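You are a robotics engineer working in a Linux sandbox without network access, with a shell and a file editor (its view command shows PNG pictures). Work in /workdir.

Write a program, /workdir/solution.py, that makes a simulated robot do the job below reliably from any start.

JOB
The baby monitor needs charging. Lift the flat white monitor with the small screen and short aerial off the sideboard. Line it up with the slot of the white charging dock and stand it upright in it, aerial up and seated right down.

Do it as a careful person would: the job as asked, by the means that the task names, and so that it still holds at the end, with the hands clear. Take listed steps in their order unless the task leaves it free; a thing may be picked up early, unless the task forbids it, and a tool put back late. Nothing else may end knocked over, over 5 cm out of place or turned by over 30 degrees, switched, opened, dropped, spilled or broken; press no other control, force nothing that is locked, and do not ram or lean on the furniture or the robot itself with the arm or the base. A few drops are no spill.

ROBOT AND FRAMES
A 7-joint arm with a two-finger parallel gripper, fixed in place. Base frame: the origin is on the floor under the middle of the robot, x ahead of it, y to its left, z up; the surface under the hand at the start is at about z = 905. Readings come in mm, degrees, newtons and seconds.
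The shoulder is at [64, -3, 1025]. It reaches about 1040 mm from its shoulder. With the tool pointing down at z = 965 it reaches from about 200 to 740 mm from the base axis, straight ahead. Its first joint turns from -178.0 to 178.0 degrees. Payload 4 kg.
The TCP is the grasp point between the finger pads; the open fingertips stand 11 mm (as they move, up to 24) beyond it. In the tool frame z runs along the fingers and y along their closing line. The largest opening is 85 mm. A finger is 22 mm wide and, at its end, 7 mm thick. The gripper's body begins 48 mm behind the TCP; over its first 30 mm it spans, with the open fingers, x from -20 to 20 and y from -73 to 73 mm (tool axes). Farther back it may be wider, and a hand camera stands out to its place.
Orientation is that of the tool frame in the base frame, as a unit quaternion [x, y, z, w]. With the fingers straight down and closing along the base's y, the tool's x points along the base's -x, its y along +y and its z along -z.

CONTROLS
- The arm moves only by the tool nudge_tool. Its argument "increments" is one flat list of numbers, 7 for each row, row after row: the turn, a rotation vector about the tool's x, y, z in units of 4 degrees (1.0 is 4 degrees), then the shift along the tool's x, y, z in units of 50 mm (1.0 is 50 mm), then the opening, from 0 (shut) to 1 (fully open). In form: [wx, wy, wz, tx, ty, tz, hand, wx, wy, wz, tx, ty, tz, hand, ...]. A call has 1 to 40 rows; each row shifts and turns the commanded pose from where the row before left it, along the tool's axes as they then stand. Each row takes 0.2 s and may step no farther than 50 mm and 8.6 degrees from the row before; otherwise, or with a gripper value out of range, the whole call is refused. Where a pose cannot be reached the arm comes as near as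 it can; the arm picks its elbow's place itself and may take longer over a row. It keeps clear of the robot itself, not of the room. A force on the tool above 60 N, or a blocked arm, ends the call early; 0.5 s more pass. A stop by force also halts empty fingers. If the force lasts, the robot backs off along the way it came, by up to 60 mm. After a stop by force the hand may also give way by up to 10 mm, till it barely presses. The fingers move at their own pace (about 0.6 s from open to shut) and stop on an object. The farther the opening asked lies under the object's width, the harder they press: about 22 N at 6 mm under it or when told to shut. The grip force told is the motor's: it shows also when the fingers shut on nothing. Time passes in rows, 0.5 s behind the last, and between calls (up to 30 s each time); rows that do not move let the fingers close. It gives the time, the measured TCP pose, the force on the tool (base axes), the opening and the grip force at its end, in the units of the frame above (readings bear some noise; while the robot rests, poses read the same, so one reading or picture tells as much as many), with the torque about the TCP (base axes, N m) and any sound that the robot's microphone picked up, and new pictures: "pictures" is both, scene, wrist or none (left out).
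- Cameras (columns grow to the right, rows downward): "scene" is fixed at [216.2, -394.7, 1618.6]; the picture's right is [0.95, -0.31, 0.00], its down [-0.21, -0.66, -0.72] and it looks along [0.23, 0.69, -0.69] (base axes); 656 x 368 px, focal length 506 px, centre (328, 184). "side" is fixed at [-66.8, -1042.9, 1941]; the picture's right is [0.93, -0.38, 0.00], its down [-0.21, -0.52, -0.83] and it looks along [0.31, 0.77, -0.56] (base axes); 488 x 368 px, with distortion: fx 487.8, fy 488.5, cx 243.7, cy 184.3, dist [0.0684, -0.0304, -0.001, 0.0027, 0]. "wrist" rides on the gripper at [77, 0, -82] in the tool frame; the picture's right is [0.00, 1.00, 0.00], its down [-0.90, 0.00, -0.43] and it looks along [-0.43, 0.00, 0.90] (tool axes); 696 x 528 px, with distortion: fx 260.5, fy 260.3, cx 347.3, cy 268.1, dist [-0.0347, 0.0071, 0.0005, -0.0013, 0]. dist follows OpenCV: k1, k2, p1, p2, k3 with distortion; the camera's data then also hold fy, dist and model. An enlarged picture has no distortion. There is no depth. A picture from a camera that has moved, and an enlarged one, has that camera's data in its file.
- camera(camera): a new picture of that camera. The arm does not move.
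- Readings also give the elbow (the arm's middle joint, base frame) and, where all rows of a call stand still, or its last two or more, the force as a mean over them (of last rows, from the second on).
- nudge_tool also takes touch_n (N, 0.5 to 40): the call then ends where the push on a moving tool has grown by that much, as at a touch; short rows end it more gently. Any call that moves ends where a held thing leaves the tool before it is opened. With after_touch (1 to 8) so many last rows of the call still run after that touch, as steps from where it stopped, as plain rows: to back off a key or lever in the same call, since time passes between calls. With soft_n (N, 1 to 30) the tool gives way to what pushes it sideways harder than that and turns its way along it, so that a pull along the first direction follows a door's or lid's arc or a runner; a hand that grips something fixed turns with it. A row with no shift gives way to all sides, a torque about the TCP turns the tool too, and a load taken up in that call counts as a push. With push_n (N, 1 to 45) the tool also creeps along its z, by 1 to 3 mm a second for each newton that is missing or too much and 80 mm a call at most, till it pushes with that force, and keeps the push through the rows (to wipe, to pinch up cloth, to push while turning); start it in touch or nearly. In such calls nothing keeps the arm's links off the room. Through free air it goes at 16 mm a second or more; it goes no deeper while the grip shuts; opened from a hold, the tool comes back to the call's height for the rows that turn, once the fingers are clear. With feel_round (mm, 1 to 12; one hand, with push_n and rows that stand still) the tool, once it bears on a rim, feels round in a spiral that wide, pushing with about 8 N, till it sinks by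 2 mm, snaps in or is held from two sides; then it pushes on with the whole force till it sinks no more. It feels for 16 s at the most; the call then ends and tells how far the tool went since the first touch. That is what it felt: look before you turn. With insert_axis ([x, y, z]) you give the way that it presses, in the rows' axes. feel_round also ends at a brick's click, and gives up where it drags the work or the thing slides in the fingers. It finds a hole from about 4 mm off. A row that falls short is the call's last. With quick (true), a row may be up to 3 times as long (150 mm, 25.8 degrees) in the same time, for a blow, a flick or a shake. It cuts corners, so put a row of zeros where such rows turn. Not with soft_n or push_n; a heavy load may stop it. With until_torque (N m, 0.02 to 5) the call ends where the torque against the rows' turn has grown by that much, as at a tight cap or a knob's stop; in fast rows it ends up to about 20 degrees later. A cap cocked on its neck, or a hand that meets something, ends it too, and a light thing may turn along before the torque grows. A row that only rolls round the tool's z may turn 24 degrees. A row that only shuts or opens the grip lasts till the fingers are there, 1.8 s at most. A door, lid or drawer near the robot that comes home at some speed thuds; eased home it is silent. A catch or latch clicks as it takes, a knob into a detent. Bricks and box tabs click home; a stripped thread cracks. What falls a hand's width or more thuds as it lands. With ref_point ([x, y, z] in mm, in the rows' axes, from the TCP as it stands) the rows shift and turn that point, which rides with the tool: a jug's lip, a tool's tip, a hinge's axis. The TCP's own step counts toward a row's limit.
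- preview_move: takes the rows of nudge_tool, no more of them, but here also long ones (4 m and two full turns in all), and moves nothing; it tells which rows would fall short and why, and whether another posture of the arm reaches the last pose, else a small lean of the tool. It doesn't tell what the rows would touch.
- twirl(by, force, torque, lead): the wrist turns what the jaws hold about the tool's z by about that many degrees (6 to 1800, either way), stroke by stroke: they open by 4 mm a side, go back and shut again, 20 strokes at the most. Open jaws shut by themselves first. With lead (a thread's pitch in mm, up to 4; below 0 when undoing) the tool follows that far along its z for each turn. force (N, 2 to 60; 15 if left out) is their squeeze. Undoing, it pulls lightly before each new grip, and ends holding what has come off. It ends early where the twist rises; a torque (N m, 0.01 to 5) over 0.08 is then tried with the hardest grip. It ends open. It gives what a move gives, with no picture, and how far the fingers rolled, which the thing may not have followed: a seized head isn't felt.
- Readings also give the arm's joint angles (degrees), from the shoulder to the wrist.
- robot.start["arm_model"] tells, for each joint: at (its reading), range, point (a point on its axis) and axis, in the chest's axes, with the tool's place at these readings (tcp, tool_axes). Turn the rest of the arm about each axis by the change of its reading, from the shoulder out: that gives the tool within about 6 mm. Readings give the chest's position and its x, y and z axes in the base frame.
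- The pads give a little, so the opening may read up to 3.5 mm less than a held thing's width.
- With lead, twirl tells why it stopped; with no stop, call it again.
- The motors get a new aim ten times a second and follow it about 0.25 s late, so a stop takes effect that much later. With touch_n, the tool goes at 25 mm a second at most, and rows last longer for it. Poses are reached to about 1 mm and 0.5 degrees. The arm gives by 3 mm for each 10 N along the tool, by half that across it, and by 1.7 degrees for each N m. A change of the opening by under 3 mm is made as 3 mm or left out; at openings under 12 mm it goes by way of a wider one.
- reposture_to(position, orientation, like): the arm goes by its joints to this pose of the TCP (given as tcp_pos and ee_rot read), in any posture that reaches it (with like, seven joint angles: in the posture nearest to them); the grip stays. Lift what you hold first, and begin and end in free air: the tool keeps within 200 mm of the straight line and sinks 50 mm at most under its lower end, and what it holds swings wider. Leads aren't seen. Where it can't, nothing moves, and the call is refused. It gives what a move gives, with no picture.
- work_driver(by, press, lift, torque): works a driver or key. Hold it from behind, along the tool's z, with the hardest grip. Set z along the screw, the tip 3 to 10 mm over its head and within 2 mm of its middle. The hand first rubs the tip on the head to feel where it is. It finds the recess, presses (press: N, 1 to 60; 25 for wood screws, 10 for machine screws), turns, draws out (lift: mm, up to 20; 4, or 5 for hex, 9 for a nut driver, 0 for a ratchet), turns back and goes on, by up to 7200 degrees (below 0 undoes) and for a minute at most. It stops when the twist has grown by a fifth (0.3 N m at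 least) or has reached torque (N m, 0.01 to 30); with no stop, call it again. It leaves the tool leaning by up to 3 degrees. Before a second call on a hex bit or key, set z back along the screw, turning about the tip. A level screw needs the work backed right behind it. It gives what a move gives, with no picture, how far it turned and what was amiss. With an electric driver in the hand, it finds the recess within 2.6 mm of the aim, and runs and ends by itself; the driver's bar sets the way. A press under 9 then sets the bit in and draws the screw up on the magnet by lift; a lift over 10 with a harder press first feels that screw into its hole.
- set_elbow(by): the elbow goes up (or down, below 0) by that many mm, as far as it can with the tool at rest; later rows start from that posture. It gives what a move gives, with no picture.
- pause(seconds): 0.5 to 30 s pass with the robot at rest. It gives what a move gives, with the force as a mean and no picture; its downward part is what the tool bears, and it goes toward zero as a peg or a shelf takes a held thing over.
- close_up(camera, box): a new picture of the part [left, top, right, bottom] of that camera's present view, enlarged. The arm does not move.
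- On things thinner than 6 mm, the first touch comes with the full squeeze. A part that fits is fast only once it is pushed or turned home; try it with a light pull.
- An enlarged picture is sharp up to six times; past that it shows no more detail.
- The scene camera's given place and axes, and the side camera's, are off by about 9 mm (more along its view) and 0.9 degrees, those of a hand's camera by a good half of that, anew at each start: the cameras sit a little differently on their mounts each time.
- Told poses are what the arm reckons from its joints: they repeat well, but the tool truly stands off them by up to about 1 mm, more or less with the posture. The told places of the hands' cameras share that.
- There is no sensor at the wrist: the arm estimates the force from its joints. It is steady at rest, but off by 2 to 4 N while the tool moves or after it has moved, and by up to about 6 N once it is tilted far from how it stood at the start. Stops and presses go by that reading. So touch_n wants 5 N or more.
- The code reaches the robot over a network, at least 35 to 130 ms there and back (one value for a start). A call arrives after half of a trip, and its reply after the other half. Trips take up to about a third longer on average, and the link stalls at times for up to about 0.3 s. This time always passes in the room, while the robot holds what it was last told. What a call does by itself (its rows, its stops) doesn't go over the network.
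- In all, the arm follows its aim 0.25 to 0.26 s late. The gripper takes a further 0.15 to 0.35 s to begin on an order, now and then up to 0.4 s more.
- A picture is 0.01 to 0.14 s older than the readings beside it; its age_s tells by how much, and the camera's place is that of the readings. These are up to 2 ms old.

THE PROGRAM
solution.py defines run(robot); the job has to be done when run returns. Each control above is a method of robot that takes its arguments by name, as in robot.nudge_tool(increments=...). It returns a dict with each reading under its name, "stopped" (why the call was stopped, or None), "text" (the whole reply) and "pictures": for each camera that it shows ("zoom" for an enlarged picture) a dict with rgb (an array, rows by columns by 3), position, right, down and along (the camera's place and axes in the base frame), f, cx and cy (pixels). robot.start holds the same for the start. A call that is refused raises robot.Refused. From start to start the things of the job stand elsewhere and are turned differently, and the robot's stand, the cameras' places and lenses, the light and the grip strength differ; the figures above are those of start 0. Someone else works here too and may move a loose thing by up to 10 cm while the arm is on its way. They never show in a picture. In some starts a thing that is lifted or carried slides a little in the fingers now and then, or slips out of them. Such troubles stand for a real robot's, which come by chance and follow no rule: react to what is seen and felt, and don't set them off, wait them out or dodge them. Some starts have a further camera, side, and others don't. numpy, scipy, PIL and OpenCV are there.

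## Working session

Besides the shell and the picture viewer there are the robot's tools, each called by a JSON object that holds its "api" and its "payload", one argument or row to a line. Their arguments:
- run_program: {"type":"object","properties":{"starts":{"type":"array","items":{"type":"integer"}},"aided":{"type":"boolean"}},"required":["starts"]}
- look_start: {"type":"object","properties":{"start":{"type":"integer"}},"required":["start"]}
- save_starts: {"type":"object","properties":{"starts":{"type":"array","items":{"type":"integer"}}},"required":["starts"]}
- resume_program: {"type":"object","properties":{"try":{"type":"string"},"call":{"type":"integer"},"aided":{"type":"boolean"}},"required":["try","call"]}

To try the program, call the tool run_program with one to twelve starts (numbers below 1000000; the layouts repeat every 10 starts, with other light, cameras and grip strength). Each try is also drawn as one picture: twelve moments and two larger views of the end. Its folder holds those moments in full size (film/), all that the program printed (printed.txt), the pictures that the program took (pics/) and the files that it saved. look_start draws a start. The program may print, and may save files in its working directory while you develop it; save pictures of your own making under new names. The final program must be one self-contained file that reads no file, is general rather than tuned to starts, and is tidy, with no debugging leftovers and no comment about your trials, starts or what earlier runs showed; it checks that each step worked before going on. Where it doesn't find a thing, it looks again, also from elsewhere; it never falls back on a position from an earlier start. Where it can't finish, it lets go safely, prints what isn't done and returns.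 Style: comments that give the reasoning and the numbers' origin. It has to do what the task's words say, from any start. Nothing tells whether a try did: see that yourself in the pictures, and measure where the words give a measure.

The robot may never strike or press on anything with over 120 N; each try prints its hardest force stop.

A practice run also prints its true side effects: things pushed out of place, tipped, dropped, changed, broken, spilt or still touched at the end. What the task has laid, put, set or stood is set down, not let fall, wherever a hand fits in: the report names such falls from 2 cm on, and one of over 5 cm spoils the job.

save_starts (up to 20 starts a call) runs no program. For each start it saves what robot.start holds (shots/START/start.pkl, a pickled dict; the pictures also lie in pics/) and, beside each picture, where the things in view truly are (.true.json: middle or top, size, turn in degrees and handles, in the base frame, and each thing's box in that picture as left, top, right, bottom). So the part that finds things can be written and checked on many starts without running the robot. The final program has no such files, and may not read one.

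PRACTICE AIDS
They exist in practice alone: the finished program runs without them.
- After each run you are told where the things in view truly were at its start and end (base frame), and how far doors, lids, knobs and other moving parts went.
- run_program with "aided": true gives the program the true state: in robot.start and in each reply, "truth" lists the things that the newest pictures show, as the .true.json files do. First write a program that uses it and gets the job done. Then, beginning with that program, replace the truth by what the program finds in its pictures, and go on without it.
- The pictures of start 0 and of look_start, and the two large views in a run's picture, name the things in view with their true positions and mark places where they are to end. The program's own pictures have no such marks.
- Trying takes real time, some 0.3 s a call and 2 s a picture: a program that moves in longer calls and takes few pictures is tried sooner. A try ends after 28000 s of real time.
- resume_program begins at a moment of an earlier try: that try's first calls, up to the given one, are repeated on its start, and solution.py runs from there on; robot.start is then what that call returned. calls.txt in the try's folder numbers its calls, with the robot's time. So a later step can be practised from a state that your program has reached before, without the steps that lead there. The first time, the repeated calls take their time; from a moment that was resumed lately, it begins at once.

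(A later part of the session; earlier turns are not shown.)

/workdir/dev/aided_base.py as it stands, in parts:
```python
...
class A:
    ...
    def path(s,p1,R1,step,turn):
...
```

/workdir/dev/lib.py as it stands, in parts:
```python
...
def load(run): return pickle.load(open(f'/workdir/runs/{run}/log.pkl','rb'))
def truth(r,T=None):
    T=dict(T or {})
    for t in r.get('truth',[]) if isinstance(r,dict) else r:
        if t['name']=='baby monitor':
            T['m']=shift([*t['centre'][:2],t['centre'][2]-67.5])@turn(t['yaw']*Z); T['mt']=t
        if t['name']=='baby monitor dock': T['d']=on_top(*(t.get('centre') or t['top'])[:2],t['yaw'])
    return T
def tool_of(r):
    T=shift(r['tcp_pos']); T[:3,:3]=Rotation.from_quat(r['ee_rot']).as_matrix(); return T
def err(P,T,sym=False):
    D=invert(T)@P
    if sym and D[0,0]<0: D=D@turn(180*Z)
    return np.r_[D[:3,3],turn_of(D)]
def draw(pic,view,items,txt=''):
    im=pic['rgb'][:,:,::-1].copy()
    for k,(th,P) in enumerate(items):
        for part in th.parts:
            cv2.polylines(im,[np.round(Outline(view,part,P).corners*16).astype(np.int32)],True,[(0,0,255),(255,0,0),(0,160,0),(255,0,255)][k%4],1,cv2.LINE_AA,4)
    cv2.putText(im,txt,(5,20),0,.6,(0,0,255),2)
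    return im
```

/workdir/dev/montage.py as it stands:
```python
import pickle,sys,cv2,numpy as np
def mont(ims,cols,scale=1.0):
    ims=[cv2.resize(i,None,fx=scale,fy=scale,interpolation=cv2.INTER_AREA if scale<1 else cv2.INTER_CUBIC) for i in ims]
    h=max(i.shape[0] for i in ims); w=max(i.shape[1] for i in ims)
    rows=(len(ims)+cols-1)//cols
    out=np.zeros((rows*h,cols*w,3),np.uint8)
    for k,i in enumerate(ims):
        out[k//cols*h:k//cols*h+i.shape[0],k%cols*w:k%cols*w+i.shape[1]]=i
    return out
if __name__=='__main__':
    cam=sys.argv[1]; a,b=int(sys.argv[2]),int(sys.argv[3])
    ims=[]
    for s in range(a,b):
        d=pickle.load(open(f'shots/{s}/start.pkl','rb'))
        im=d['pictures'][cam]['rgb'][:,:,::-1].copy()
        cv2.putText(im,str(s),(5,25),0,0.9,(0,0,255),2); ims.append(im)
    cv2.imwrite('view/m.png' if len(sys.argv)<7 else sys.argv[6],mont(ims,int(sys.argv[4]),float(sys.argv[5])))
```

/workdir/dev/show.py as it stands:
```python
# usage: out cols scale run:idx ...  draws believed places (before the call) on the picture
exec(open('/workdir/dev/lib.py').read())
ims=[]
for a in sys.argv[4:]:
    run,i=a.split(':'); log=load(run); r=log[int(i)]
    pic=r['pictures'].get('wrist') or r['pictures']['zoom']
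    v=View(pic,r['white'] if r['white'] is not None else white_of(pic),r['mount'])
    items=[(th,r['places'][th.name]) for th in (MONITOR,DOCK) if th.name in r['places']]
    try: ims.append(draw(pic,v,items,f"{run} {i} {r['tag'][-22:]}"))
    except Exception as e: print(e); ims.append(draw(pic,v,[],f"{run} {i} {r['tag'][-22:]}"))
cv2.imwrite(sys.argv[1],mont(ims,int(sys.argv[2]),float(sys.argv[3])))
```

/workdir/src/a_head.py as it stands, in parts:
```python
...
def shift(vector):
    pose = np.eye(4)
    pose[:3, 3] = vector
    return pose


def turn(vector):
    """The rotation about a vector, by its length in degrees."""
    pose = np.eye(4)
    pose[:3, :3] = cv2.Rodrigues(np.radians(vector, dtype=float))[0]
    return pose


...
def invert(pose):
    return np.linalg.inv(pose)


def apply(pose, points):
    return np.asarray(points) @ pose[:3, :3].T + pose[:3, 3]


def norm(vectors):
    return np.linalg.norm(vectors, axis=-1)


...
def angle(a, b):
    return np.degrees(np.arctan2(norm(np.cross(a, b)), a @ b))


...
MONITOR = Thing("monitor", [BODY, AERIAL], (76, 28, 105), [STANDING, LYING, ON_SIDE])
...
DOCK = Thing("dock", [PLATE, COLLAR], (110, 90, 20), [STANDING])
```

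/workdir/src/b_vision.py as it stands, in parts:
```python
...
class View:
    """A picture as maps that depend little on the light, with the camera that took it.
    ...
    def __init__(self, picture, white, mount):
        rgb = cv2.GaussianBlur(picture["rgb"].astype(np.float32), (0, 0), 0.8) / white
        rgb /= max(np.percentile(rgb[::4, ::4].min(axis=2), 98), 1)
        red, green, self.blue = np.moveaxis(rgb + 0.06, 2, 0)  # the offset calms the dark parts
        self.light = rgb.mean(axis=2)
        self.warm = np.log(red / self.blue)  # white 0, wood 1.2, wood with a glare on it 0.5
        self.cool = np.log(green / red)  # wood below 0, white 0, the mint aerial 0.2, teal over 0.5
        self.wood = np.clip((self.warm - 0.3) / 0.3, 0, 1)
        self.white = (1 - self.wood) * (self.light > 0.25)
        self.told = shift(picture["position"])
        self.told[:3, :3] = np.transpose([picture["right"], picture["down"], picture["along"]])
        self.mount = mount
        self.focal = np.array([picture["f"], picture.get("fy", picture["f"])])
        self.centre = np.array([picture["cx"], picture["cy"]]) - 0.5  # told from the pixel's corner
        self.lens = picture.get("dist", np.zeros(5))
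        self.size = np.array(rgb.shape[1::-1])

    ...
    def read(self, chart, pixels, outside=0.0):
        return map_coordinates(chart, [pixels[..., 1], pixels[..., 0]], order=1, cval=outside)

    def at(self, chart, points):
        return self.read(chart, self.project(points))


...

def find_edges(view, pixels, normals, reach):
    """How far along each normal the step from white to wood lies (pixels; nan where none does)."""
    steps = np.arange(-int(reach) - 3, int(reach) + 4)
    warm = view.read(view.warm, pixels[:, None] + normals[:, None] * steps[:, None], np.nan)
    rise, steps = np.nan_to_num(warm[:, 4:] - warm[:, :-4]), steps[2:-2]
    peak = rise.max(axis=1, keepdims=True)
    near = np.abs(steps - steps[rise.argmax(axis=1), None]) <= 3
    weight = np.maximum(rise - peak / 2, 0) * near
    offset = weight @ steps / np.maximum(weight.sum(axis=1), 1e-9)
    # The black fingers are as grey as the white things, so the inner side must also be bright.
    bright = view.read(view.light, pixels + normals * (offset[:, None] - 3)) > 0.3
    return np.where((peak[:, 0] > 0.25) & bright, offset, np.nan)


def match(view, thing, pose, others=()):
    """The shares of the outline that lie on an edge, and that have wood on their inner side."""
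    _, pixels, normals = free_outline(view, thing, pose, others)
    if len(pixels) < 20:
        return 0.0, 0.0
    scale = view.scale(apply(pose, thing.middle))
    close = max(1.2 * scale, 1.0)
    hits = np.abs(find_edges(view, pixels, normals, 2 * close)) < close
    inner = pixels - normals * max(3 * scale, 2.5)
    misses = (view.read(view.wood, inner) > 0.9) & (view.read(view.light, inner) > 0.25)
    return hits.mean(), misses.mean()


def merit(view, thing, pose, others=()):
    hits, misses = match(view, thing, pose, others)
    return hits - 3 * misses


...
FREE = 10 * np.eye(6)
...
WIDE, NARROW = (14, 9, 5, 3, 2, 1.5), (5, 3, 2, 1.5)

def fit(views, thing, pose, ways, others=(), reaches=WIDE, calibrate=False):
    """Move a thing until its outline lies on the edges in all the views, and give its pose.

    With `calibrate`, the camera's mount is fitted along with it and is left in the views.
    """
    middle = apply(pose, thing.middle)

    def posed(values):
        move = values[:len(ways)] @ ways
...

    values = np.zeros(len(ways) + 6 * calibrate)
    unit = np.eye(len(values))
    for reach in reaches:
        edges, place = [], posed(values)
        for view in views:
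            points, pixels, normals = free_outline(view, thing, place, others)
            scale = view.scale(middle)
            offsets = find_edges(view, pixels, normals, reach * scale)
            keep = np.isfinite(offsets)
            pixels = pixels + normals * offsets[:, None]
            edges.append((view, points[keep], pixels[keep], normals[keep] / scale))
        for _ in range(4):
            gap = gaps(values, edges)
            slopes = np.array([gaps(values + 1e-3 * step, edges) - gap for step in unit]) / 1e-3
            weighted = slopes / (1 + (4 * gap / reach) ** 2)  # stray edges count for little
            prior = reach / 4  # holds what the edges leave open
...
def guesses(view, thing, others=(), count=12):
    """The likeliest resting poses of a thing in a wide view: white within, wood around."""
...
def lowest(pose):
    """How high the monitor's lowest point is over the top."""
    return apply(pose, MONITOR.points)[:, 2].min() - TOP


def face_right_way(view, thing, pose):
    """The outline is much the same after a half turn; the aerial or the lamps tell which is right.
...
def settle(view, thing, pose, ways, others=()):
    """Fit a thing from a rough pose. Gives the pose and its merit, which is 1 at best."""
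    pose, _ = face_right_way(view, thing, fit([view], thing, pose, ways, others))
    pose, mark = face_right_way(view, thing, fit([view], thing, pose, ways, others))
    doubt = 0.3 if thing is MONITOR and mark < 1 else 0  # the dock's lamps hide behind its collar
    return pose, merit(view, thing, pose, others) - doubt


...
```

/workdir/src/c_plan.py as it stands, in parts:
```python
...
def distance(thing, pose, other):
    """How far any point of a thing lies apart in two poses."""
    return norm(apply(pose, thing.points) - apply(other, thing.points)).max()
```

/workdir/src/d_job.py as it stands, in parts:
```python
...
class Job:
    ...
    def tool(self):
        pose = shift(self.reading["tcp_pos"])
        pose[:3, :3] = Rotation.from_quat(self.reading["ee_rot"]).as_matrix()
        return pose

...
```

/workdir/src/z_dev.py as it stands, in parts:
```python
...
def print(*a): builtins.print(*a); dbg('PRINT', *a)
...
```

```bash
cd /workdir; python3 dev/show.py view/a.png 3 0.9 013_start0:39 013_start0:41 013_start9:36 013_start9:38 013_start0:52 013_start7:40 013_start7:50 013_start3:36 013_start3:34; sed -n 28,52p runs/013_start3/out.txt | cut -c1-190
```

```text
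 20 carry/move_held                    t=24.9 n=5 p=[529.    6.2 127.1] F=[0.8, 0.4, -3.5] w=28.0 q=[ -7  36 -19  63  12  98   2]   
 21 carry/check_hold                   camera TRUE m [523.0, 5.0, 1022.0] yaw -168.0 tilt 0 foot 50.0 d [642.0, 232.0, 920.0] 39.0
      hold [-4.9  0.  78.6] [ 0.2 -0.  -1. ] moved 3.3 merit 0.51
 22 carry/move_held                    t=29.7 n=19 p=[550.9  49.4 128.2] F=[-1.0, -1.4, -0.3] w=28.0 q=[ -5  34  -7  64  -8  92 -51]   
 23 carry/check_hold                   camera TRUE m [547.0, 54.0, 1024.0] yaw 129.0 tilt 1 foot 51.0 d [642.0, 232.0, 920.0] 39.0
      hold [-4.9  0.  78.6] [ 0.2 -0.  -1. ] moved 0.0 merit 0.53
 24 carry/move_held                    t=33.5 n=20 p=[563.2  79.  132.6] F=[-0.1, -2.3, 1.0] w=0.0 q=[  1  26   2  75 -15  77 -90] stopped in row 13: the held thing left the tool; the comman
PRINT The monitor slipped out of the fingers.
 25 withdraw                           t=34.6 n=3 p=[562.6  68.2 174.6] F=[0.5, -1.3, -0.6] w=0.0 q=[  0  26   2  69 -15  85 -91]   
 26 locate/view_closely/travel         t=36.7 n=6 p=[553.3 101.9 235.8] F=[-0.6, -0.8, -0.6] w=84.8 q=[ 11  28  -2  53   1 100 -72]   
 27 locate/view_closely                camera TRUE m [562.0, 75.0, 972.0] yaw 88.0 tilt 0 foot 0.0 d [642.0, 232.0, 920.0] 39.0
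 28 locate/search/enlarge              close_up TRUE m [562.0, 75.0, 972.0] yaw 88.0 tilt 0 foot 0.0 d [642.0, 232.0, 920.0] 39.0
      search monitor [562.6  74.2   0. ] yaw 87.7 tilt 0.0  0.99
 29 track                              camera TRUE m [562.0, 75.0, 972.0] yaw 88.0 tilt 0 foot 0.0 d [642.0, 232.0, 920.0] 39.0
      track dock [642.3 230.7   0. ] yaw 38.7 tilt 0.0  0.65
      seated False [-160.1  -72.3    0. ] yaw 49.0 tilt 0.0
 30 travel                             t=40.6 n=7 p=[560.5  14.1 174.9] F=[-1.1, 0.9, 2.5] w=84.8 q=[-16  28   0  70 -29  89 -74]   
 31 pick/track                         camera TRUE m [562.0, 75.0, 972.0] yaw 88.0 tilt 0 foot 0.0 d [642.0, 232.0, 920.0] 39.0
      track monitor [561.3  71.8   0. ] yaw 88.0 tilt 0.0  0.90
 32 pick                               t=41.9 n=3 p=[559.6  37.8 130.7] F=[-0.3, 1.2, 1.6] w=84.8 q=[-14  30   0  77 -30  82 -72]   
 33 pick/track                         camera TRUE m [562.0, 75.0, 972.0] yaw 88.0 tilt 0 foot 0.0 d [642.0, 232.0, 920.0] 39.0
      track monitor [561.8  72.    0. ] yaw 87.7 tilt 0.0  0.71
 34 pick                               t=42.9 n=1 p=[561.3  41.6 124.6] F=[-0.2, 1.4, 1.4] w=84.8 q=[-13  29   0  78 -30  80 -72]   
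 35 pick                               t=45.6 n=11 p=[560.6  69.8  76.9] F=[0.9, -0.4, 1.2] w=84.8 q=[-10  31  -1  84 -31  72 -71]   
 36 pick/track                         camera TRUE m [562.0, 75.0, 972.0] yaw 88.0 tilt 0 foot 0.0 d [642.0, 232.0, 920.0] 39.0Traceback (most recent call last):
  File "/workdir/dev/show.py", line 6, in <module>
    pic=r['pictures'].get('wrist') or r['pictures']['zoom']
                                      ~~~~~~~~~~~~~^^^^^^^^
KeyError: 'zoom'
```

View /workdir/view/a.png

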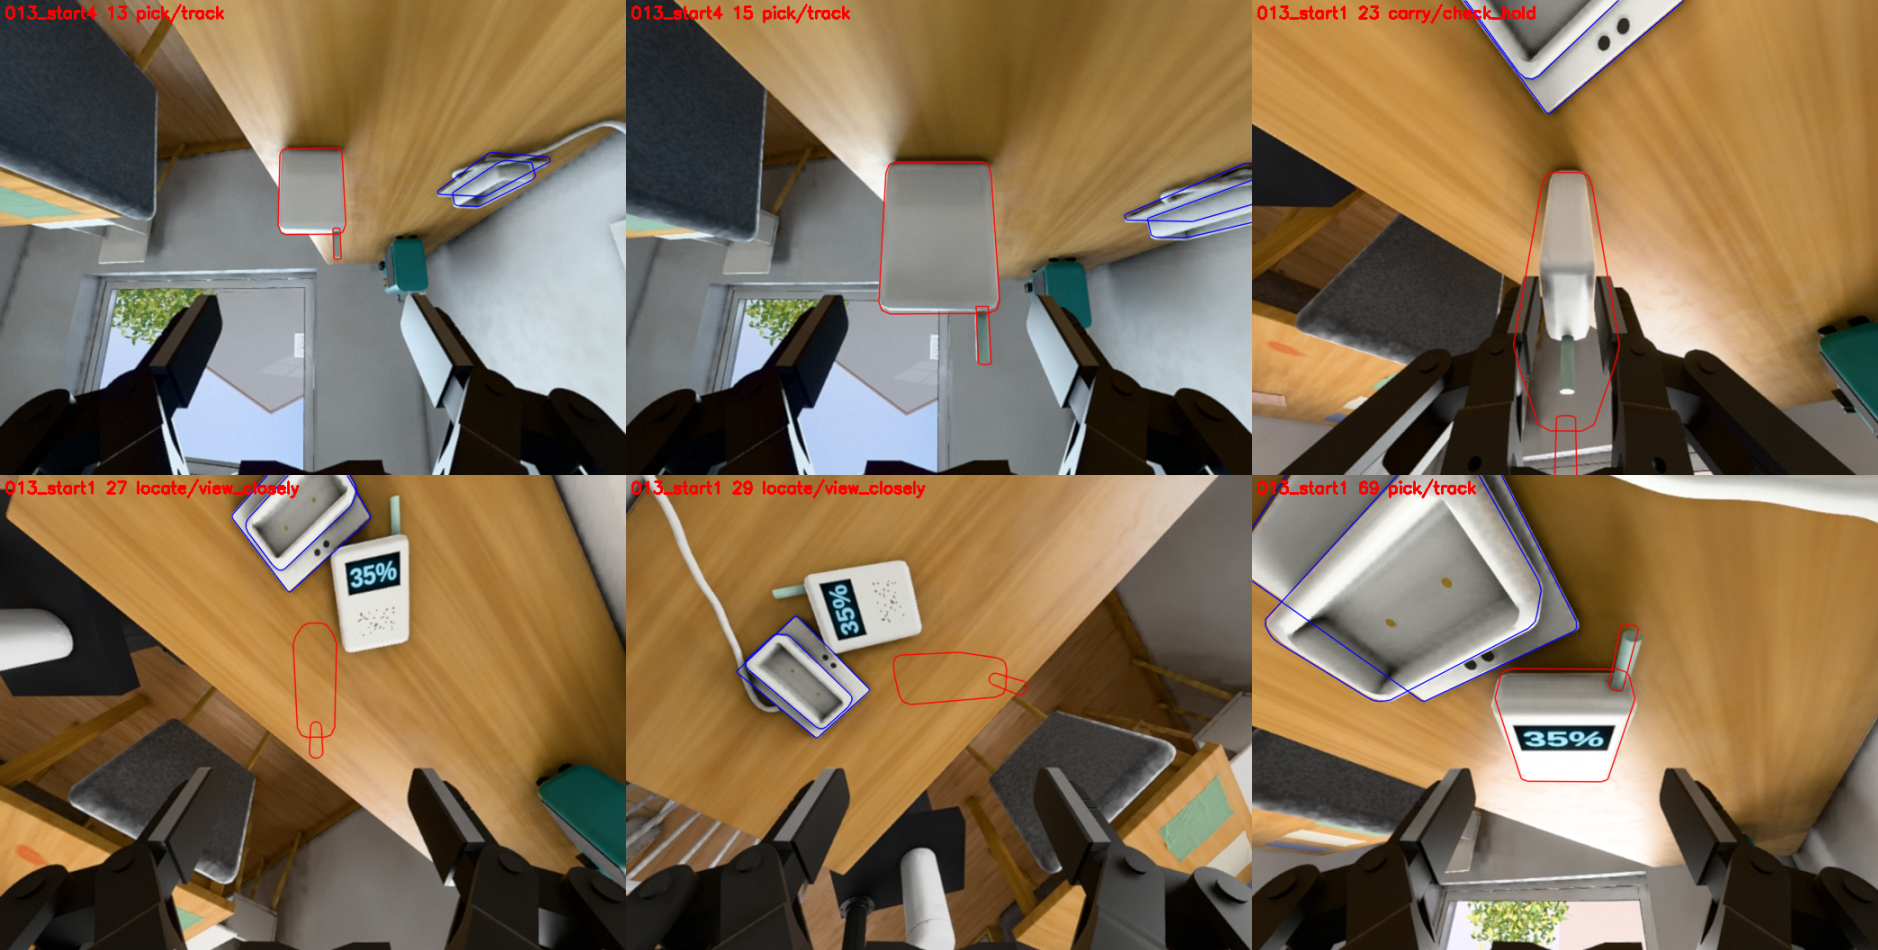

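```bash
cd /workdir; python3 dev/show.py view/a.png 3 0.9 013_start0:39 013_start0:41 013_start9:36 013_start9:38 013_start0:52 013_start7:40 013_start7:50 013_start3:36 013_start3:120; python3 - <<'EOF'
import pickle
log=pickle.load(open('/workdir/runs/013_start3/log.pkl','rb'))
for i in (17,18,19,20,35,36,37,38,50,51,52,120,121,122):
    r=log[i]; print(i,r['tag'],r.get('time_s'),r.get('grip_width'),r.get('gripper_force'),r.get('moment'))
print(log[37]['text'][:900])
EOF
```

```text
17 pick 21.2 85.2 0.0 [-0.17, -0.12, 0.17]
18 pick/track None None None None
19 pick/set_fingers 23.4 28.0 35.2 [-0.17, -0.19, 0.18]
20 carry/move_held 24.9 28.0 35.6 [0.06, 0.13, 0.0]
35 pick 45.6 84.8 0.0 [-0.03, 0.34, -0.01]
36 pick/track None None None None
37 pick/set_fingers 47.6 31.6 34.5 [-0.07, 0.27, 0.0]
38 withdraw/set_fingers 49.0 57.2 0.0 [-0.07, 0.24, -0.02]
50 pick/track None None None None
51 pick/set_fingers 66.5 33.6 33.9 [-0.02, 0.09, -0.57]
52 withdraw/set_fingers 68.1 58.8 0.0 [0.02, 0.12, -0.59]
120 pick/track None None None None
121 pick/set_fingers 164.3 28.0 36.2 [-0.31, 0.03, -0.05]
122 carry/move_held 165.8 28.0 36.1 [-0.15, 0.01, -0.24]
time_s: 47.6
tcp_pos: [560.6, 69.4, 982.4]
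ee_rot: [-0.667, 0.698, 0.181, 0.185]
wrist_force: [0.8, -0.6, 2.4]
mean force: [0.81, -0.39, 1.16]
moment: [-0.07, 0.27, 0.0]
grip_width: 31.6
gripper_force: 34.5
joint angles: [-10.4, 31.3, -0.8, 84.0, -31.0, 71.9, -71.1]
elbow: [274.0, -45.1, 1384.1]
joints allow a turn about the tool's z of: [110.0, -320.0]
chest position: [-0.1, -0.0, 1024.8]
chest axes: [[1.0, 0.0, 0.0], [0.0, 1.0, 0.0], [0.0, 0.0, 1.0]]
```

View /workdir/view/a.png

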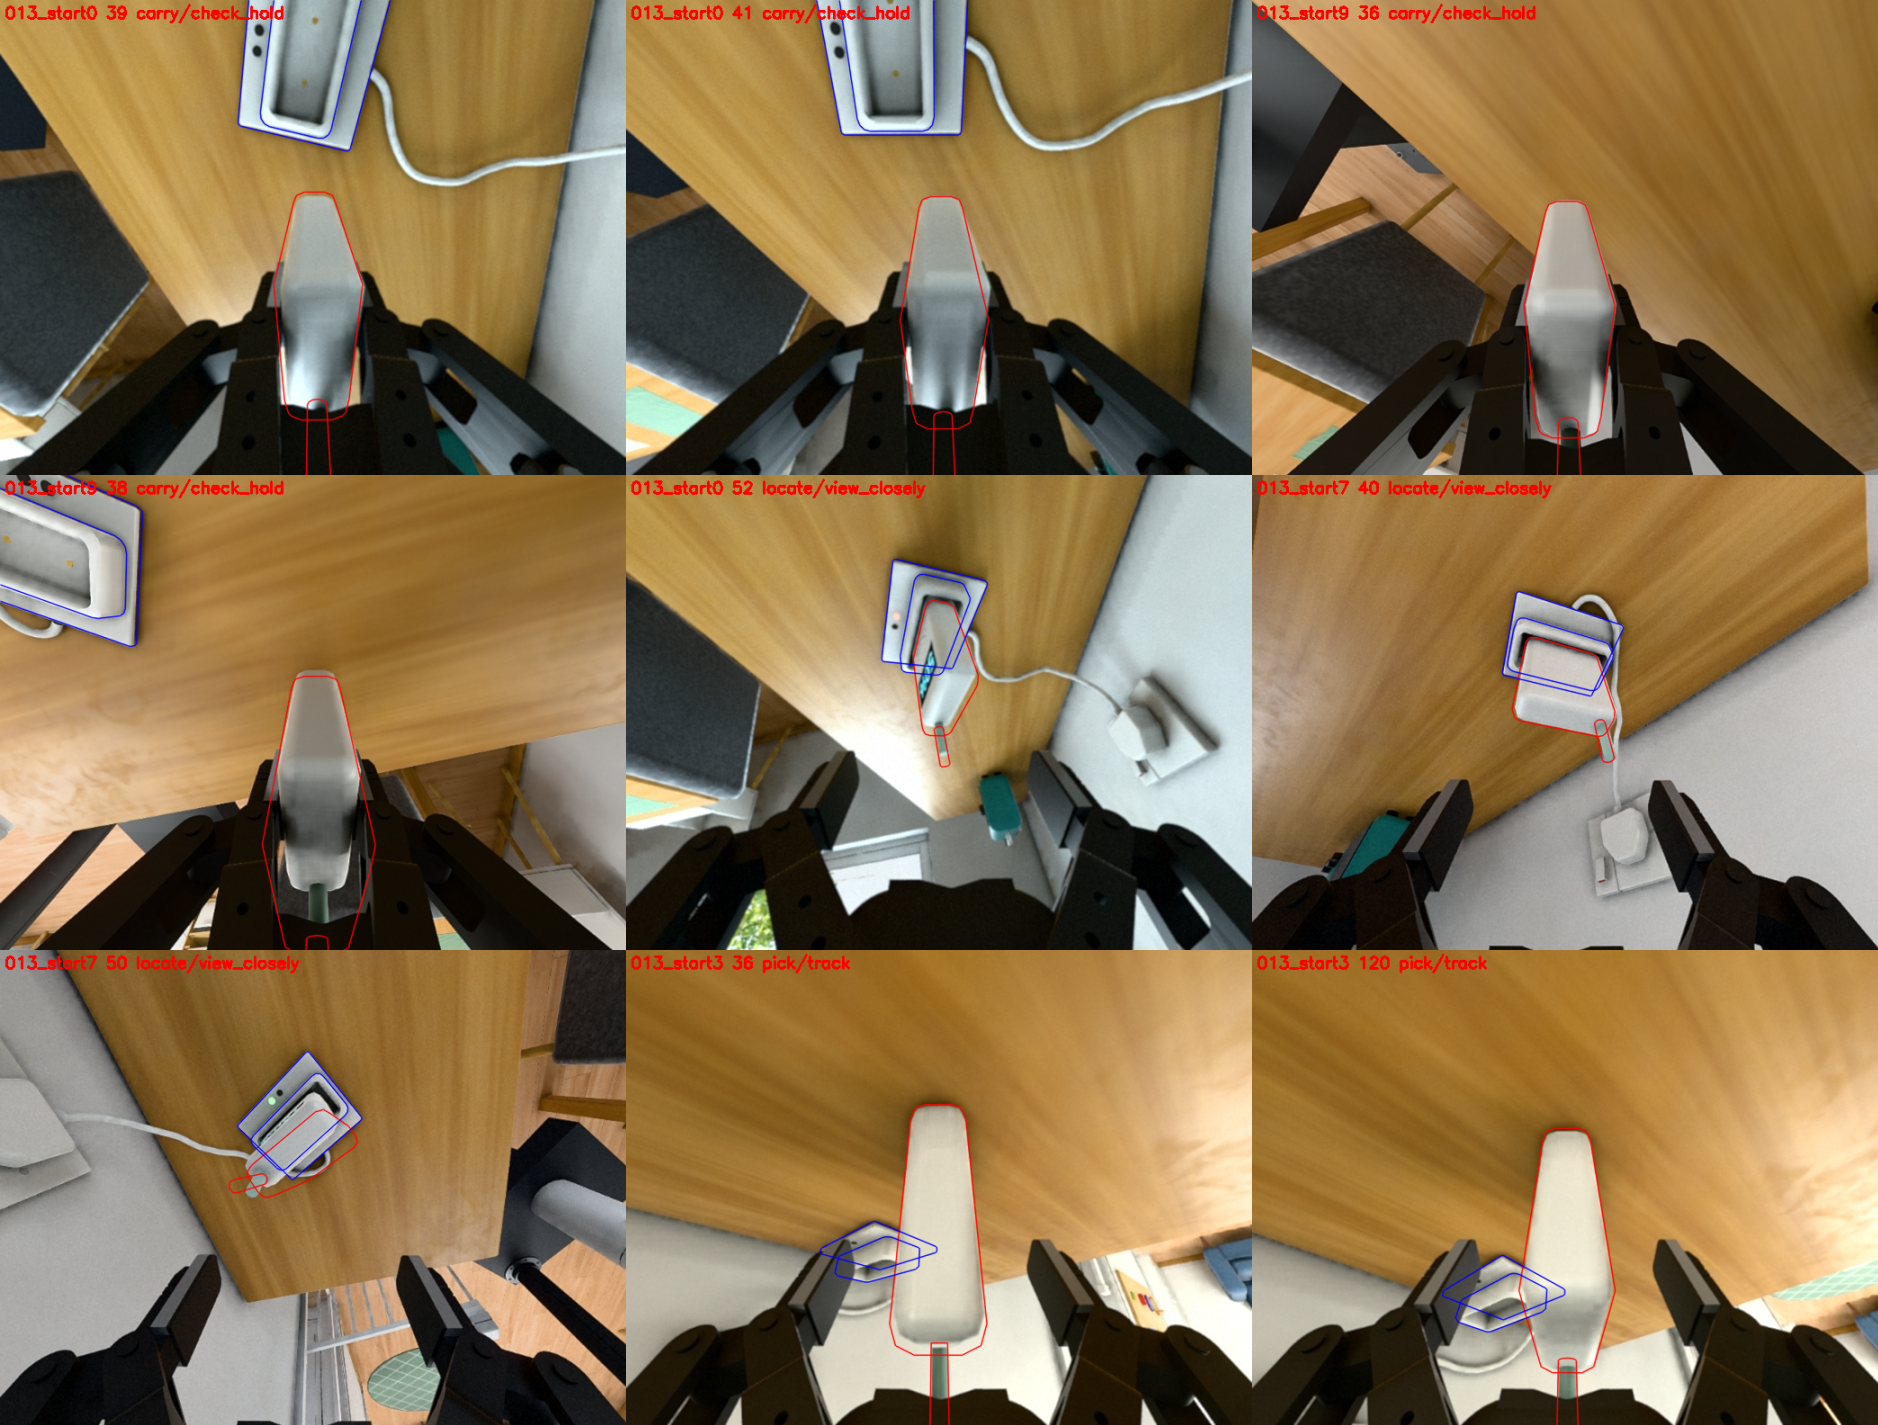

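```bash
cd /workdir; cat > dev/t_slides.py <<'EOF'
exec(open('/workdir/dev/lib.py').read())
log=load('013_start3')
for i,r in enumerate(log):
    if r['tag']=='pick/set_fingers': print(i,'lean',round(angle(tool_of(r)[:3,2],-Z)),'w',r['grip_width'])
print(log[21]['truth'])
for d in sorted(glob.glob('/workdir/runs/01[1-3]*')):
    run=d.split('/')[-1]; log=load(run); last=None; out=[]
    for i,r in enumerate(log):
        if 'tcp_pos' in r: last=r
        if r['tag'].endswith('check_hold') and 'truth' in r:
            t=truth(r).get('mt')
            if not t: continue
            c=apply(invert(tool_of(last)),t['centre'])
            out.append(f"{i}:({c[0]:.0f},{c[2]:.0f},t{t['tilt']:.0f})")
        if r['tag']=='pick/set_fingers': out.append('|')
    print(run,' '.join(out))
EOF
python3 dev/t_slides.py
```

```text
19 lean 15 w 28.0
37 lean 30 w 31.6
51 lean 45 w 33.6
65 lean 30 w 32.0
79 lean 44 w 35.2
93 lean 45 w 32.8
107 lean 30 w 31.2
121 lean 15 w 28.0
139 lean 15 w 28.0
[{'name': 'baby monitor', 'centre': [523.0, 5.0, 1022.0], 'size': [76.0, 28.0, 135.0], 'yaw': -168.0, 'tilt': 0, 'foot_top_z': [955.0, 1090.0]}, {'name': 'baby monitor dock', 'top': [642.0, 232.0, 917.0], 'size': [84.0, 34.0], 'yaw': 39.0}, {'name': 'baby monitor dock', 'centre': [642.0, 232.0, 920.0], 'size': [110.0, 90.0, 30.0], 'yaw': 39.0, 'tilt': 0, 'foot_top_z': [905.0, 935.0]}, {'name': 'monitor dock plug', 'centre': [742.0, 219.0, 1045.0], 'size': [48.0, 48.0, 22.0], 'yaw': -45.0, 'tilt': 90, 'foot_top_z': [1021.0, 1069.0]}, {'name': 'monitor dock socket switch', 'centre': [780.0, 195.0, 1065.0], 'handles': [[778.0, 192.0, 1064.0]], 'moves': 'turns', 'axis': [0.71, -0.71, 0.0], 'pivot': [781.0, 196.0, 1065.0], 'now': 20.0, 'shut_open': [0.0, 20.0]}, {'name': 'monitor dock cord', 'centre':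 [673.0, 285.0, 954.0], 'corners': [[613.0, 268.0, 910.0], [742.0, 218.0, 1015.0], [741.0, 220.0, 1008.0], [630.0, 332.0, 932.0]], 'top_z': 1015.0}]
011_start2 
012_start2 | 21:(6,60,t0) | 37:(-3,9,t1) 39:(-3,8,t0)
013_start0 | 21:(-2,48,t0) | 39:(-6,10,t1) 41:(-5,10,t6) 43:(-6,10,t6) | 65:(-10,15,t2) | 83:(-4,10,t1) 85:(-4,10,t0)
013_start1 | 21:(-1,11,t0) 23:(-8,63,t0) | 84:(-7,-2,t89)
013_start3 | 21:(-3,11,t0) 23:(-3,10,t1) | | | | | | | 123:(9,53,t0) | 141:(-4,11,t0) 143:(-5,12,t0)
013_start4 
013_start5 | 21:(-4,10,t0) 23:(-4,10,t1) 25:(-4,10,t0) 27:(-4,10,t1) 29:(-5,10,t1)
013_start6 | 21:(-1,8,t0) | 39:(-3,9,t0) 41:(-3,10,t0)
013_start7 | 21:(-4,10,t1) 23:(-3,9,t1) 25:(-5,9,t1) 27:(-5,9,t1) 29:(-4,9,t1) 31:(-4,9,t1)
013_start8 | 27:(8,24,t0) 29:(8,24,t0)
013_start9 | 36:(-4,9,t0) 38:(-3,16,t0) 40:(-6,45,t0) | 56:(-4,10,t0) 58:(-4,10,t0)
```

```bash
cd /workdir; python3 - <<'EOF'
exec(open('/workdir/dev/lib.py').read())
ims=[]
for a in "013_start0:39 013_start0:41 013_start0:65 013_start0:21 013_start9:36 013_start9:38 013_start7:23 013_start5:25 013_start3:21 013_start1:21 013_start6:21 013_start8:27".split():
    run,i=a.split(':'); r=load(run)[int(i)]
    im=r['pictures']['wrist']['rgb'][150:528,228:468,::-1].astype(float)
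    im=(255*(im/255)**0.7).astype(np.uint8)
    im=cv2.resize(im,None,fx=1.3,fy=1.3,interpolation=cv2.INTER_CUBIC); cv2.putText(im,a,(5,20),0,.6,(0,0,255),2); ims.append(im)
cv2.imwrite('view/a.png',np.vstack([np.hstack(ims[:6]),np.hstack(ims[6:])]))
EOF
```

```text
(no output)
```

View /workdir/view/a.png

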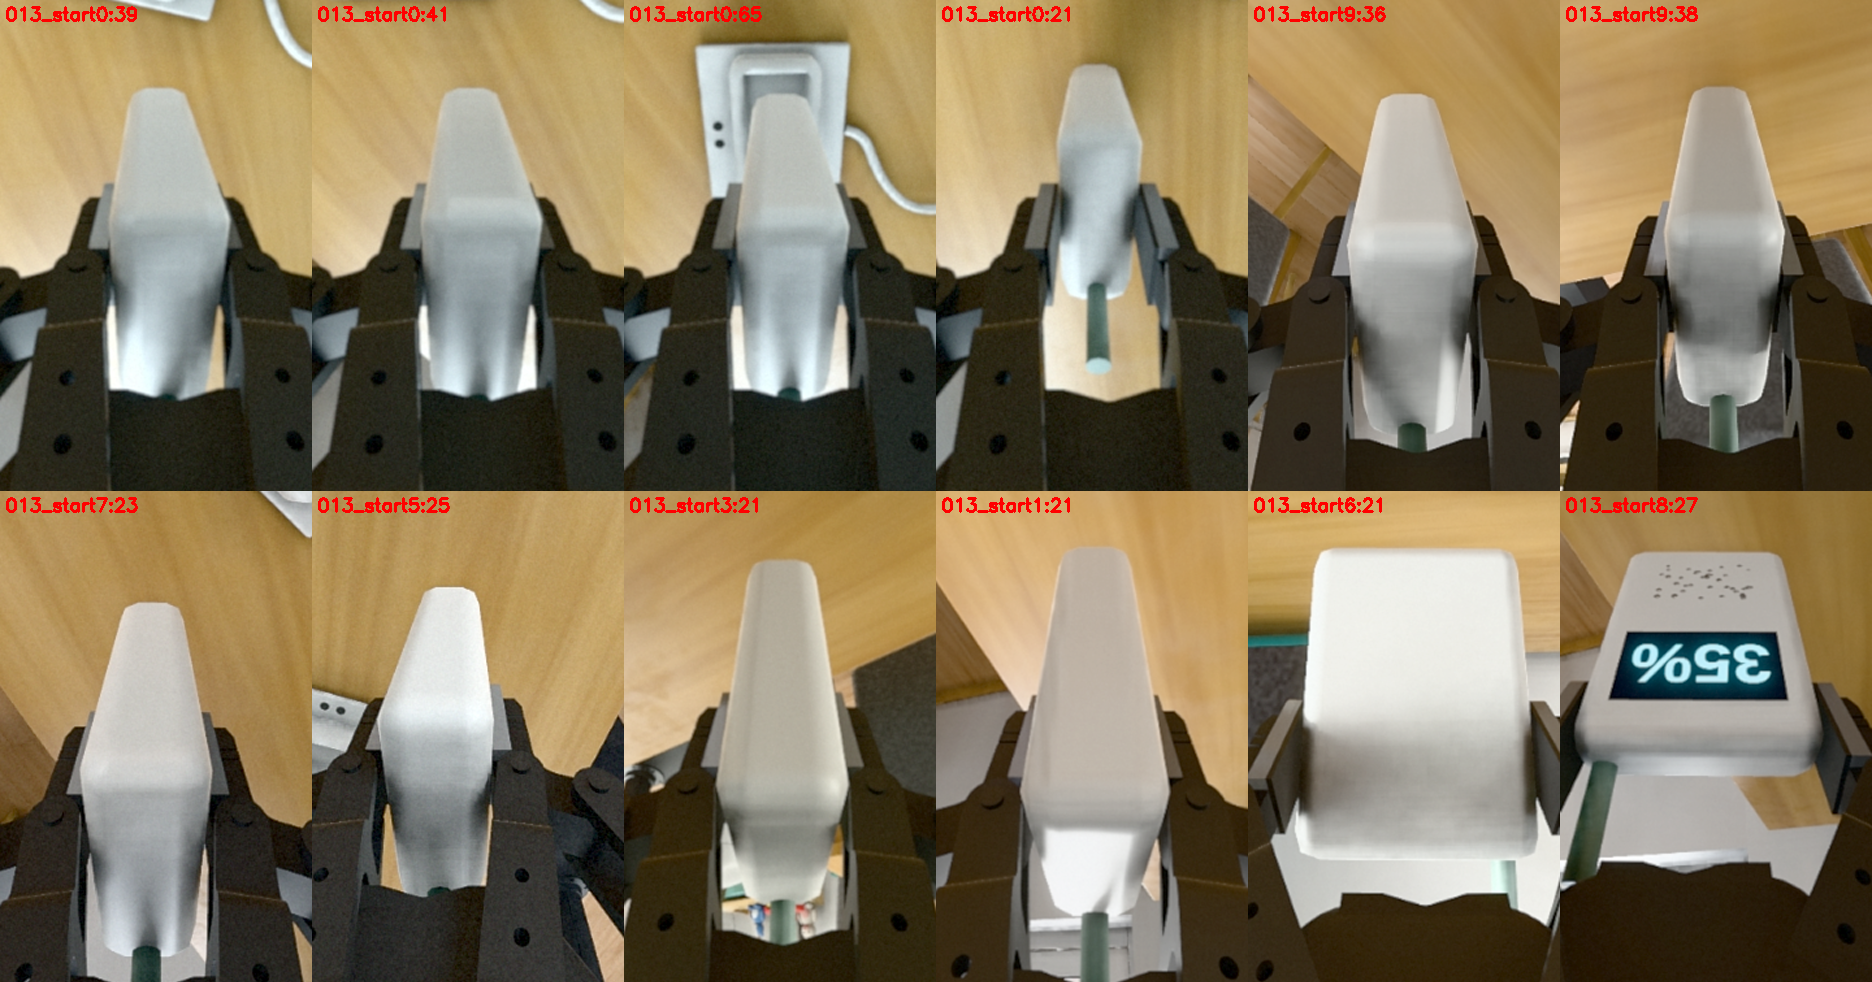

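```bash
cd /workdir; cp -r src src_v1; python3 - <<'EOF'
import re
p='/workdir/src/b_vision.py'; s=open(p).read()
old=s[s.index('def find_edges'):s.index('def match(')]
new='''def find_edges(view, pixels, normals, reach, any_edge=False):
    """How far along each normal the step from white to wood lies (pixels; nan where none does).

    With `any_edge`, a sharp step in brightness will do where there is no wood behind. Such steps
    are everywhere, so they only serve for an outline that is already nearly right.
    """
    steps = np.arange(-int(reach) - 3, int(reach) + 4)
    lines, steps = pixels[:, None] + normals[:, None] * steps[:, None], steps[2:-2]

    def steepest(rise, least):
        near = np.abs(steps - steps[rise.argmax(axis=1), None]) <= 3
        peak = rise.max(axis=1)
        weight = np.maximum(rise - peak[:, None] / 2, 0) * near
        offset = weight @ steps / np.maximum(weight.sum(axis=1), 1e-9)
        # The black fingers are as grey as the white things, so the inner side must also be bright.
        bright = view.read(view.light, pixels + normals * (offset[:, None] - 3)) > 0.3
        return np.where((peak > least) & bright, offset, np.nan)

    warm = view.read(view.warm, lines, np.nan)
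    offsets = steepest(np.nan_to_num(warm[:, 4:] - warm[:, :-4]), 0.25)
    if any_edge:
        tone = np.log(view.read(view.light, lines, np.nan))
        sharp = steepest(np.nan_to_num(np.abs(tone[:, 3:-1] - tone[:, 1:-3])), 0.08)
        offsets = np.where(np.isnan(offsets), sharp, offsets)
    return offsets


'''
s=s.replace(old,new)
s=s.replace("def match(view, thing, pose, others=()):","def match(view, thing, pose, others=(), any_edge=False):")
s=s.replace("find_edges(view, pixels, normals, 2 * close)","find_edges(view, pixels, normals, 2 * close, any_edge)")
s=s.replace("def merit(view, thing, pose, others=()):\n    hits, misses = match(view, thing, pose, others)","def merit(view, thing, pose, others=(), any_edge=False):\n    hits, misses = match(view, thing, pose, others, any_edge)")
s=s.replace("reaches=WIDE, calibrate=False):","reaches=WIDE, calibrate=False, any_edge=False):")
s=s.replace("find_edges(view, pixels, normals, reach * scale)","find_edges(view, pixels, normals, reach * scale, any_edge)")
s=s.replace("self.light = rgb.mean(axis=2)","self.light = rgb.mean(axis=2) + 0.01")
open(p,'w').write(s)
EOF
cat > dev/t_hold.py <<'EOF'
exec(open('/workdir/dev/lib.py').read())
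def cases(pat='01[1-9]*'):
    for d in sorted(glob.glob('/workdir/runs/'+pat)):
        run=d.split('/')[-1]
        if not os.path.exists(d+'/log.pkl'): continue
        log=load(run); last=None; nominal=None
        for i,r in enumerate(log):
            if 'tcp_pos' in r: last=r
            if r['tag']=='pick/set_fingers': nominal=invert(r['places']['monitor'])@tool_of(r)
            if r['tag'].endswith('check_hold') and 'truth' in r and 'wrist' in r['pictures']:
                t=truth(r).get('mt')
                if t: yield f'{run}:{i}',r,last,nominal,t
def hold(view,tool,before,others):
    x,y,z=tool[:3,:3].T
    ways=np.array([np.r_[10*x,0*y],np.r_[10*z,0*y],np.r_[0*y,10*y],np.r_[.3*y,0*y]])
    side=np.cross(y,Z); side/=norm(side)
    seeds=[shift(tool[:3,3])@turn(swing*y)@shift(-tool[:3,3]-slide*Z+a*side)@before for slide in (0,4,8,13,19,26,34,43,53) for swing in (0,-4,4,-8,8,-14,14,-21,21,-30,30) for a in (0,-3,3,-7,7)]
    seeds.sort(key=lambda p:-merit(view,MONITOR,p,(),True))
    found=[fit([view],MONITOR,s,ways,(),(3,2,1.5,1),any_edge=True) for s in [before]+seeds[:6]]
    w=[merit(view,MONITOR,p,(),True) for p in found]
    k=int(np.argmax(w))
    return found[k],w[k],w[0]
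if __name__=='__main__':
    ims=[]
    for name,r,last,nominal,t in cases():
        pic=r['pictures']['wrist']; tool=tool_of(last); before=tool@invert(nominal)
        v=View(pic,r['white'],r['mount'])
        t0=time.time(); P,w,w0=hold(v,tool,before,[(DOCK,r['places']['dock'])])
        c=apply(P,[0,0,67.5]); e=tool[:3,:3].T@(c-t['centre'])
        print(f"{name:16s} err {e} tilt {angle(P[:3,2],Z):5.1f}/{t['tilt']:2.0f} foot {lowest(P):5.1f}/{t['foot_top_z'][0]-905:3.0f} merit {w:.2f} {w0:.2f} moved {distance(MONITOR,P,before):5.1f} {time.time()-t0:.1f}s")
EOF
python3 dev/t_hold.py
```

```text
012_start2:21    err [ 1.    0.17 -2.  ] tilt   1.5/ 0 foot   1.7/  0 merit 0.86 -0.62 moved  50.5 0.4s
012_start2:37    err [-0.65  0.22 -0.14] tilt   0.8/ 1 foot  51.2/ 51 merit 0.68 0.67 moved   0.9 0.4s
012_start2:39    err [-0.54 -0.17  0.33] tilt   0.3/ 0 foot  50.0/ 50 merit 0.64 0.63 moved   1.1 0.4s
013_start0:21    err [0.44 1.06 1.15] tilt   0.2/ 0 foot  10.3/ 11 merit 0.74 0.10 moved  40.7 0.4s
013_start0:39    err [-0.34  0.57  2.95] tilt   0.3/ 1 foot  46.4/ 49 merit 0.54 0.43 moved   3.3 0.4s
013_start0:41    err [-0.42  0.63  2.73] tilt   6.1/ 6 foot  41.9/ 43 merit 0.63 0.44 moved   3.4 0.4s
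013_start0:43    err [-5.82 -0.16 13.13] tilt   1.8/ 6 foot  33.1/ 43 merit 0.45 0.43 moved  19.5 0.4s
013_start0:65    err [ 3.49 -0.84 -6.81] tilt   3.1/ 2 foot  51.4/ 45 merit 0.50 0.46 moved   3.6 0.4s
013_start0:83    err [-0.14  0.9   0.92] tilt   0.9/ 1 foot  48.3/ 50 merit 0.56 0.55 moved   2.1 0.4s
013_start0:85    err [0.55 1.37 0.82] tilt   0.4/ 0 foot  47.5/ 49 merit 0.60 0.56 moved   1.5 0.4s
013_start1:21    err [-0.52  0.8   0.61] tilt   0.2/ 0 foot  49.0/ 50 merit 0.92 0.92 moved   1.9 0.4s
013_start1:23    err [0.37 0.6  0.37] tilt   0.9/ 0 foot  -0.4/  0 merit 0.73 -0.15 moved  54.5 0.4s
013_start1:84    err [-0.72 -1.47  1.  ] tilt  89.4/89 foot  53.1/ 54 merit 0.68 0.68 moved   4.2 0.4s
013_start3:21    err [ 1.46 -0.31  0.3 ] tilt   0.8/ 0 foot  48.4/ 50 merit 0.77 0.77 moved   2.2 0.4s
013_start3:23    err [ 1.65 -0.56  0.64] tilt   0.8/ 1 foot  50.0/ 51 merit 0.74 0.73 moved   1.5 0.4s
013_start3:123   err [ 2.85 -0.99 -0.04] tilt   0.9/ 0 foot   5.3/  7 merit 0.76 0.27 moved  45.1 0.4s
013_start3:141   err [ 2.77 -1.21  0.95] tilt   0.6/ 0 foot  47.7/ 49 merit 0.67 0.67 moved   2.2 0.4s
013_start3:143   err [ 3.19 -1.29 -0.01] tilt   0.3/ 0 foot  48.5/ 50 merit 0.68 0.67 moved   1.6 0.4s
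013_start5:21    err [ 0.37 -1.26  0.73] tilt   0.5/ 0 foot  49.5/ 50 merit 0.64 0.63 moved   1.2 0.4s
013_start5:23    err [ 0.89 -1.06 -0.14] tilt   0.8/ 1 foot  49.3/ 49 merit 0.65 0.65 moved   0.6 0.4s
013_start5:25    err [-0.38  0.09  0.71] tilt   0.2/ 0 foot  48.7/ 50 merit 0.68 0.68 moved   1.4 0.4s
013_start5:27    err [ 0.21 -0.03  0.75] tilt   0.4/ 1 foot  48.6/ 49 merit 0.71 0.71 moved   1.4 0.4s
013_start5:29    err [ 1.16  0.25 -0.19] tilt   0.6/ 1 foot  49.4/ 49 merit 0.67 0.67 moved   0.9 0.4s
013_start6:21    err [-0.82  0.03  0.36] tilt   0.9/ 0 foot  49.8/ 49 merit 0.61 0.61 moved   1.9 0.4s
013_start6:39    err [-0.22 -0.08  1.85] tilt   0.7/ 0 foot  48.3/ 50 merit 0.75 0.75 moved   2.3 0.4s
013_start6:41    err [ 0.04 -0.51  0.97] tilt   0.6/ 0 foot  48.2/ 50 merit 0.77 0.77 moved   2.0 0.4s
013_start7:21    err [ 0.38 -0.04  0.25] tilt   1.0/ 1 foot  49.7/ 50 merit 0.79 0.79 moved   1.2 0.4s
013_start7:23    err [-0.5   0.55  1.27] tilt   0.4/ 1 foot  49.1/ 50 merit 0.70 0.69 moved   1.6 0.4s
013_start7:25    err [1.47 0.96 1.08] tilt   0.9/ 1 foot  50.0/ 51 merit 0.75 0.75 moved   1.4 0.4s
013_start7:27    err [ 0.86 -0.08  1.53] tilt   0.9/ 1 foot  48.7/ 49 merit 0.75 0.75 moved   1.4 0.4s
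013_start7:29    err [ 0.52 -0.27  0.65] tilt   0.5/ 1 foot  48.6/ 49 merit 0.77 0.77 moved   1.4 0.4s
013_start7:31    err [ 0.14 -0.42  1.08] tilt   0.3/ 1 foot  50.3/ 51 merit 0.73 0.73 moved   1.7 0.4s
013_start8:27    err [ 0.23 -1.65  1.12] tilt   0.2/ 0 foot  49.3/ 50 merit 0.75 0.75 moved   1.2 0.4s
013_start8:29    err [ 2.33 -1.14  7.78] tilt   3.9/ 0 foot  39.9/ 48 merit 0.69 0.68 moved  10.1 0.4s
013_start9:36    err [1.31 0.25 0.69] tilt   0.1/ 0 foot  49.8/ 50 merit 0.65 0.63 moved   1.1 0.4s
013_start9:38    err [1.06 0.15 0.39] tilt   0.3/ 0 foot  28.9/ 30 merit 0.75 0.75 moved   8.8 0.4s
013_start9:40    err [ 0.99 -0.19  0.94] tilt   0.1/ 0 foot  -0.6/  0 merit 0.78 0.27 moved  40.3 0.4s
013_start9:56    err [ 0.08 -0.12  0.75] tilt   0.5/ 0 foot  48.5/ 49 merit 0.69 0.69 moved   1.4 0.4s
013_start9:58    err [0.2  0.32 0.35] tilt   0.2/ 0 foot  49.1/ 50 merit 0.73 0.72 moved   0.9 0.4s
```

```bash
cd /workdir; cat > dev/t_dbg.py <<'EOF'
exec(open('/workdir/dev/lib.py').read())
log=load('013_start1'); ims=[]
T=log[74]['places']['monitor']
for i in (27,29):
    r=log[i]; pic=r['pictures']['wrist']; v=View(pic,r['white'],r['mount']); others=[(DOCK,r['places']['dock'])]
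    G=guesses(v,MONITOR,others)
    mid=apply(T,MONITOR.middle)
    print([ (k,round(norm(apply(g,MONITOR.middle)-mid))) for k,g in enumerate(G) if norm(apply(g,MONITOR.middle)-mid)<60])
    print('true merit',match(v,MONITOR,T,others),match(v,MONITOR,T,others,True), face_right_way(v,MONITOR,T)[1], v.at(v.cool,apply(T,np.linspace([28,0,110],[28,0,132],6))))
    for k,g in enumerate(G):
        if norm(apply(g,MONITOR.middle)-mid)<60:
            p,w=settle(v,MONITOR,g,FREE[[0,1,2,5]],others); print(k,round(w,2),err(p,T))
    ims.append(draw(pic,v,[(MONITOR,g) for g in G[12:24]]))
    ims.append(cv2.cvtColor((np.nan_to_num(v.white)*255).astype(np.uint8),cv2.COLOR_GRAY2BGR))
cv2.imwrite('view/a.png',mont(ims,2,.8))
EOF
python3 dev/t_dbg.py
```

```text
[(1, 48), (5, 42)]
true merit (np.float64(0.3712574850299401), np.float64(0.0)) (np.float64(0.3712574850299401), np.float64(0.0)) 2.0 [0.14 0.14 0.13 0.13 0.13 0.12]
1 0.1 [-25.2    6.58  53.61  69.31 -69.24  69.24]
5 -1.1 [-1.55 19.14 27.06 90.   -0.02  0.02]
[(3, 50), (7, 44), (11, 51)]
true merit (np.float64(0.3105590062111801), np.float64(0.0)) (np.float64(0.3167701863354037), np.float64(0.0)) 2.0 [0.17 0.15 0.15 0.15 0.15 0.15]
3 -0.92 [-0.43 14.33 24.25 90.   -0.17  0.17]
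7 0.24 [-24.47  11.39  48.59  69.18 -69.43  69.43]
11 0.25 [-24.47  11.31  48.61  69.19 -69.43  69.43]
```

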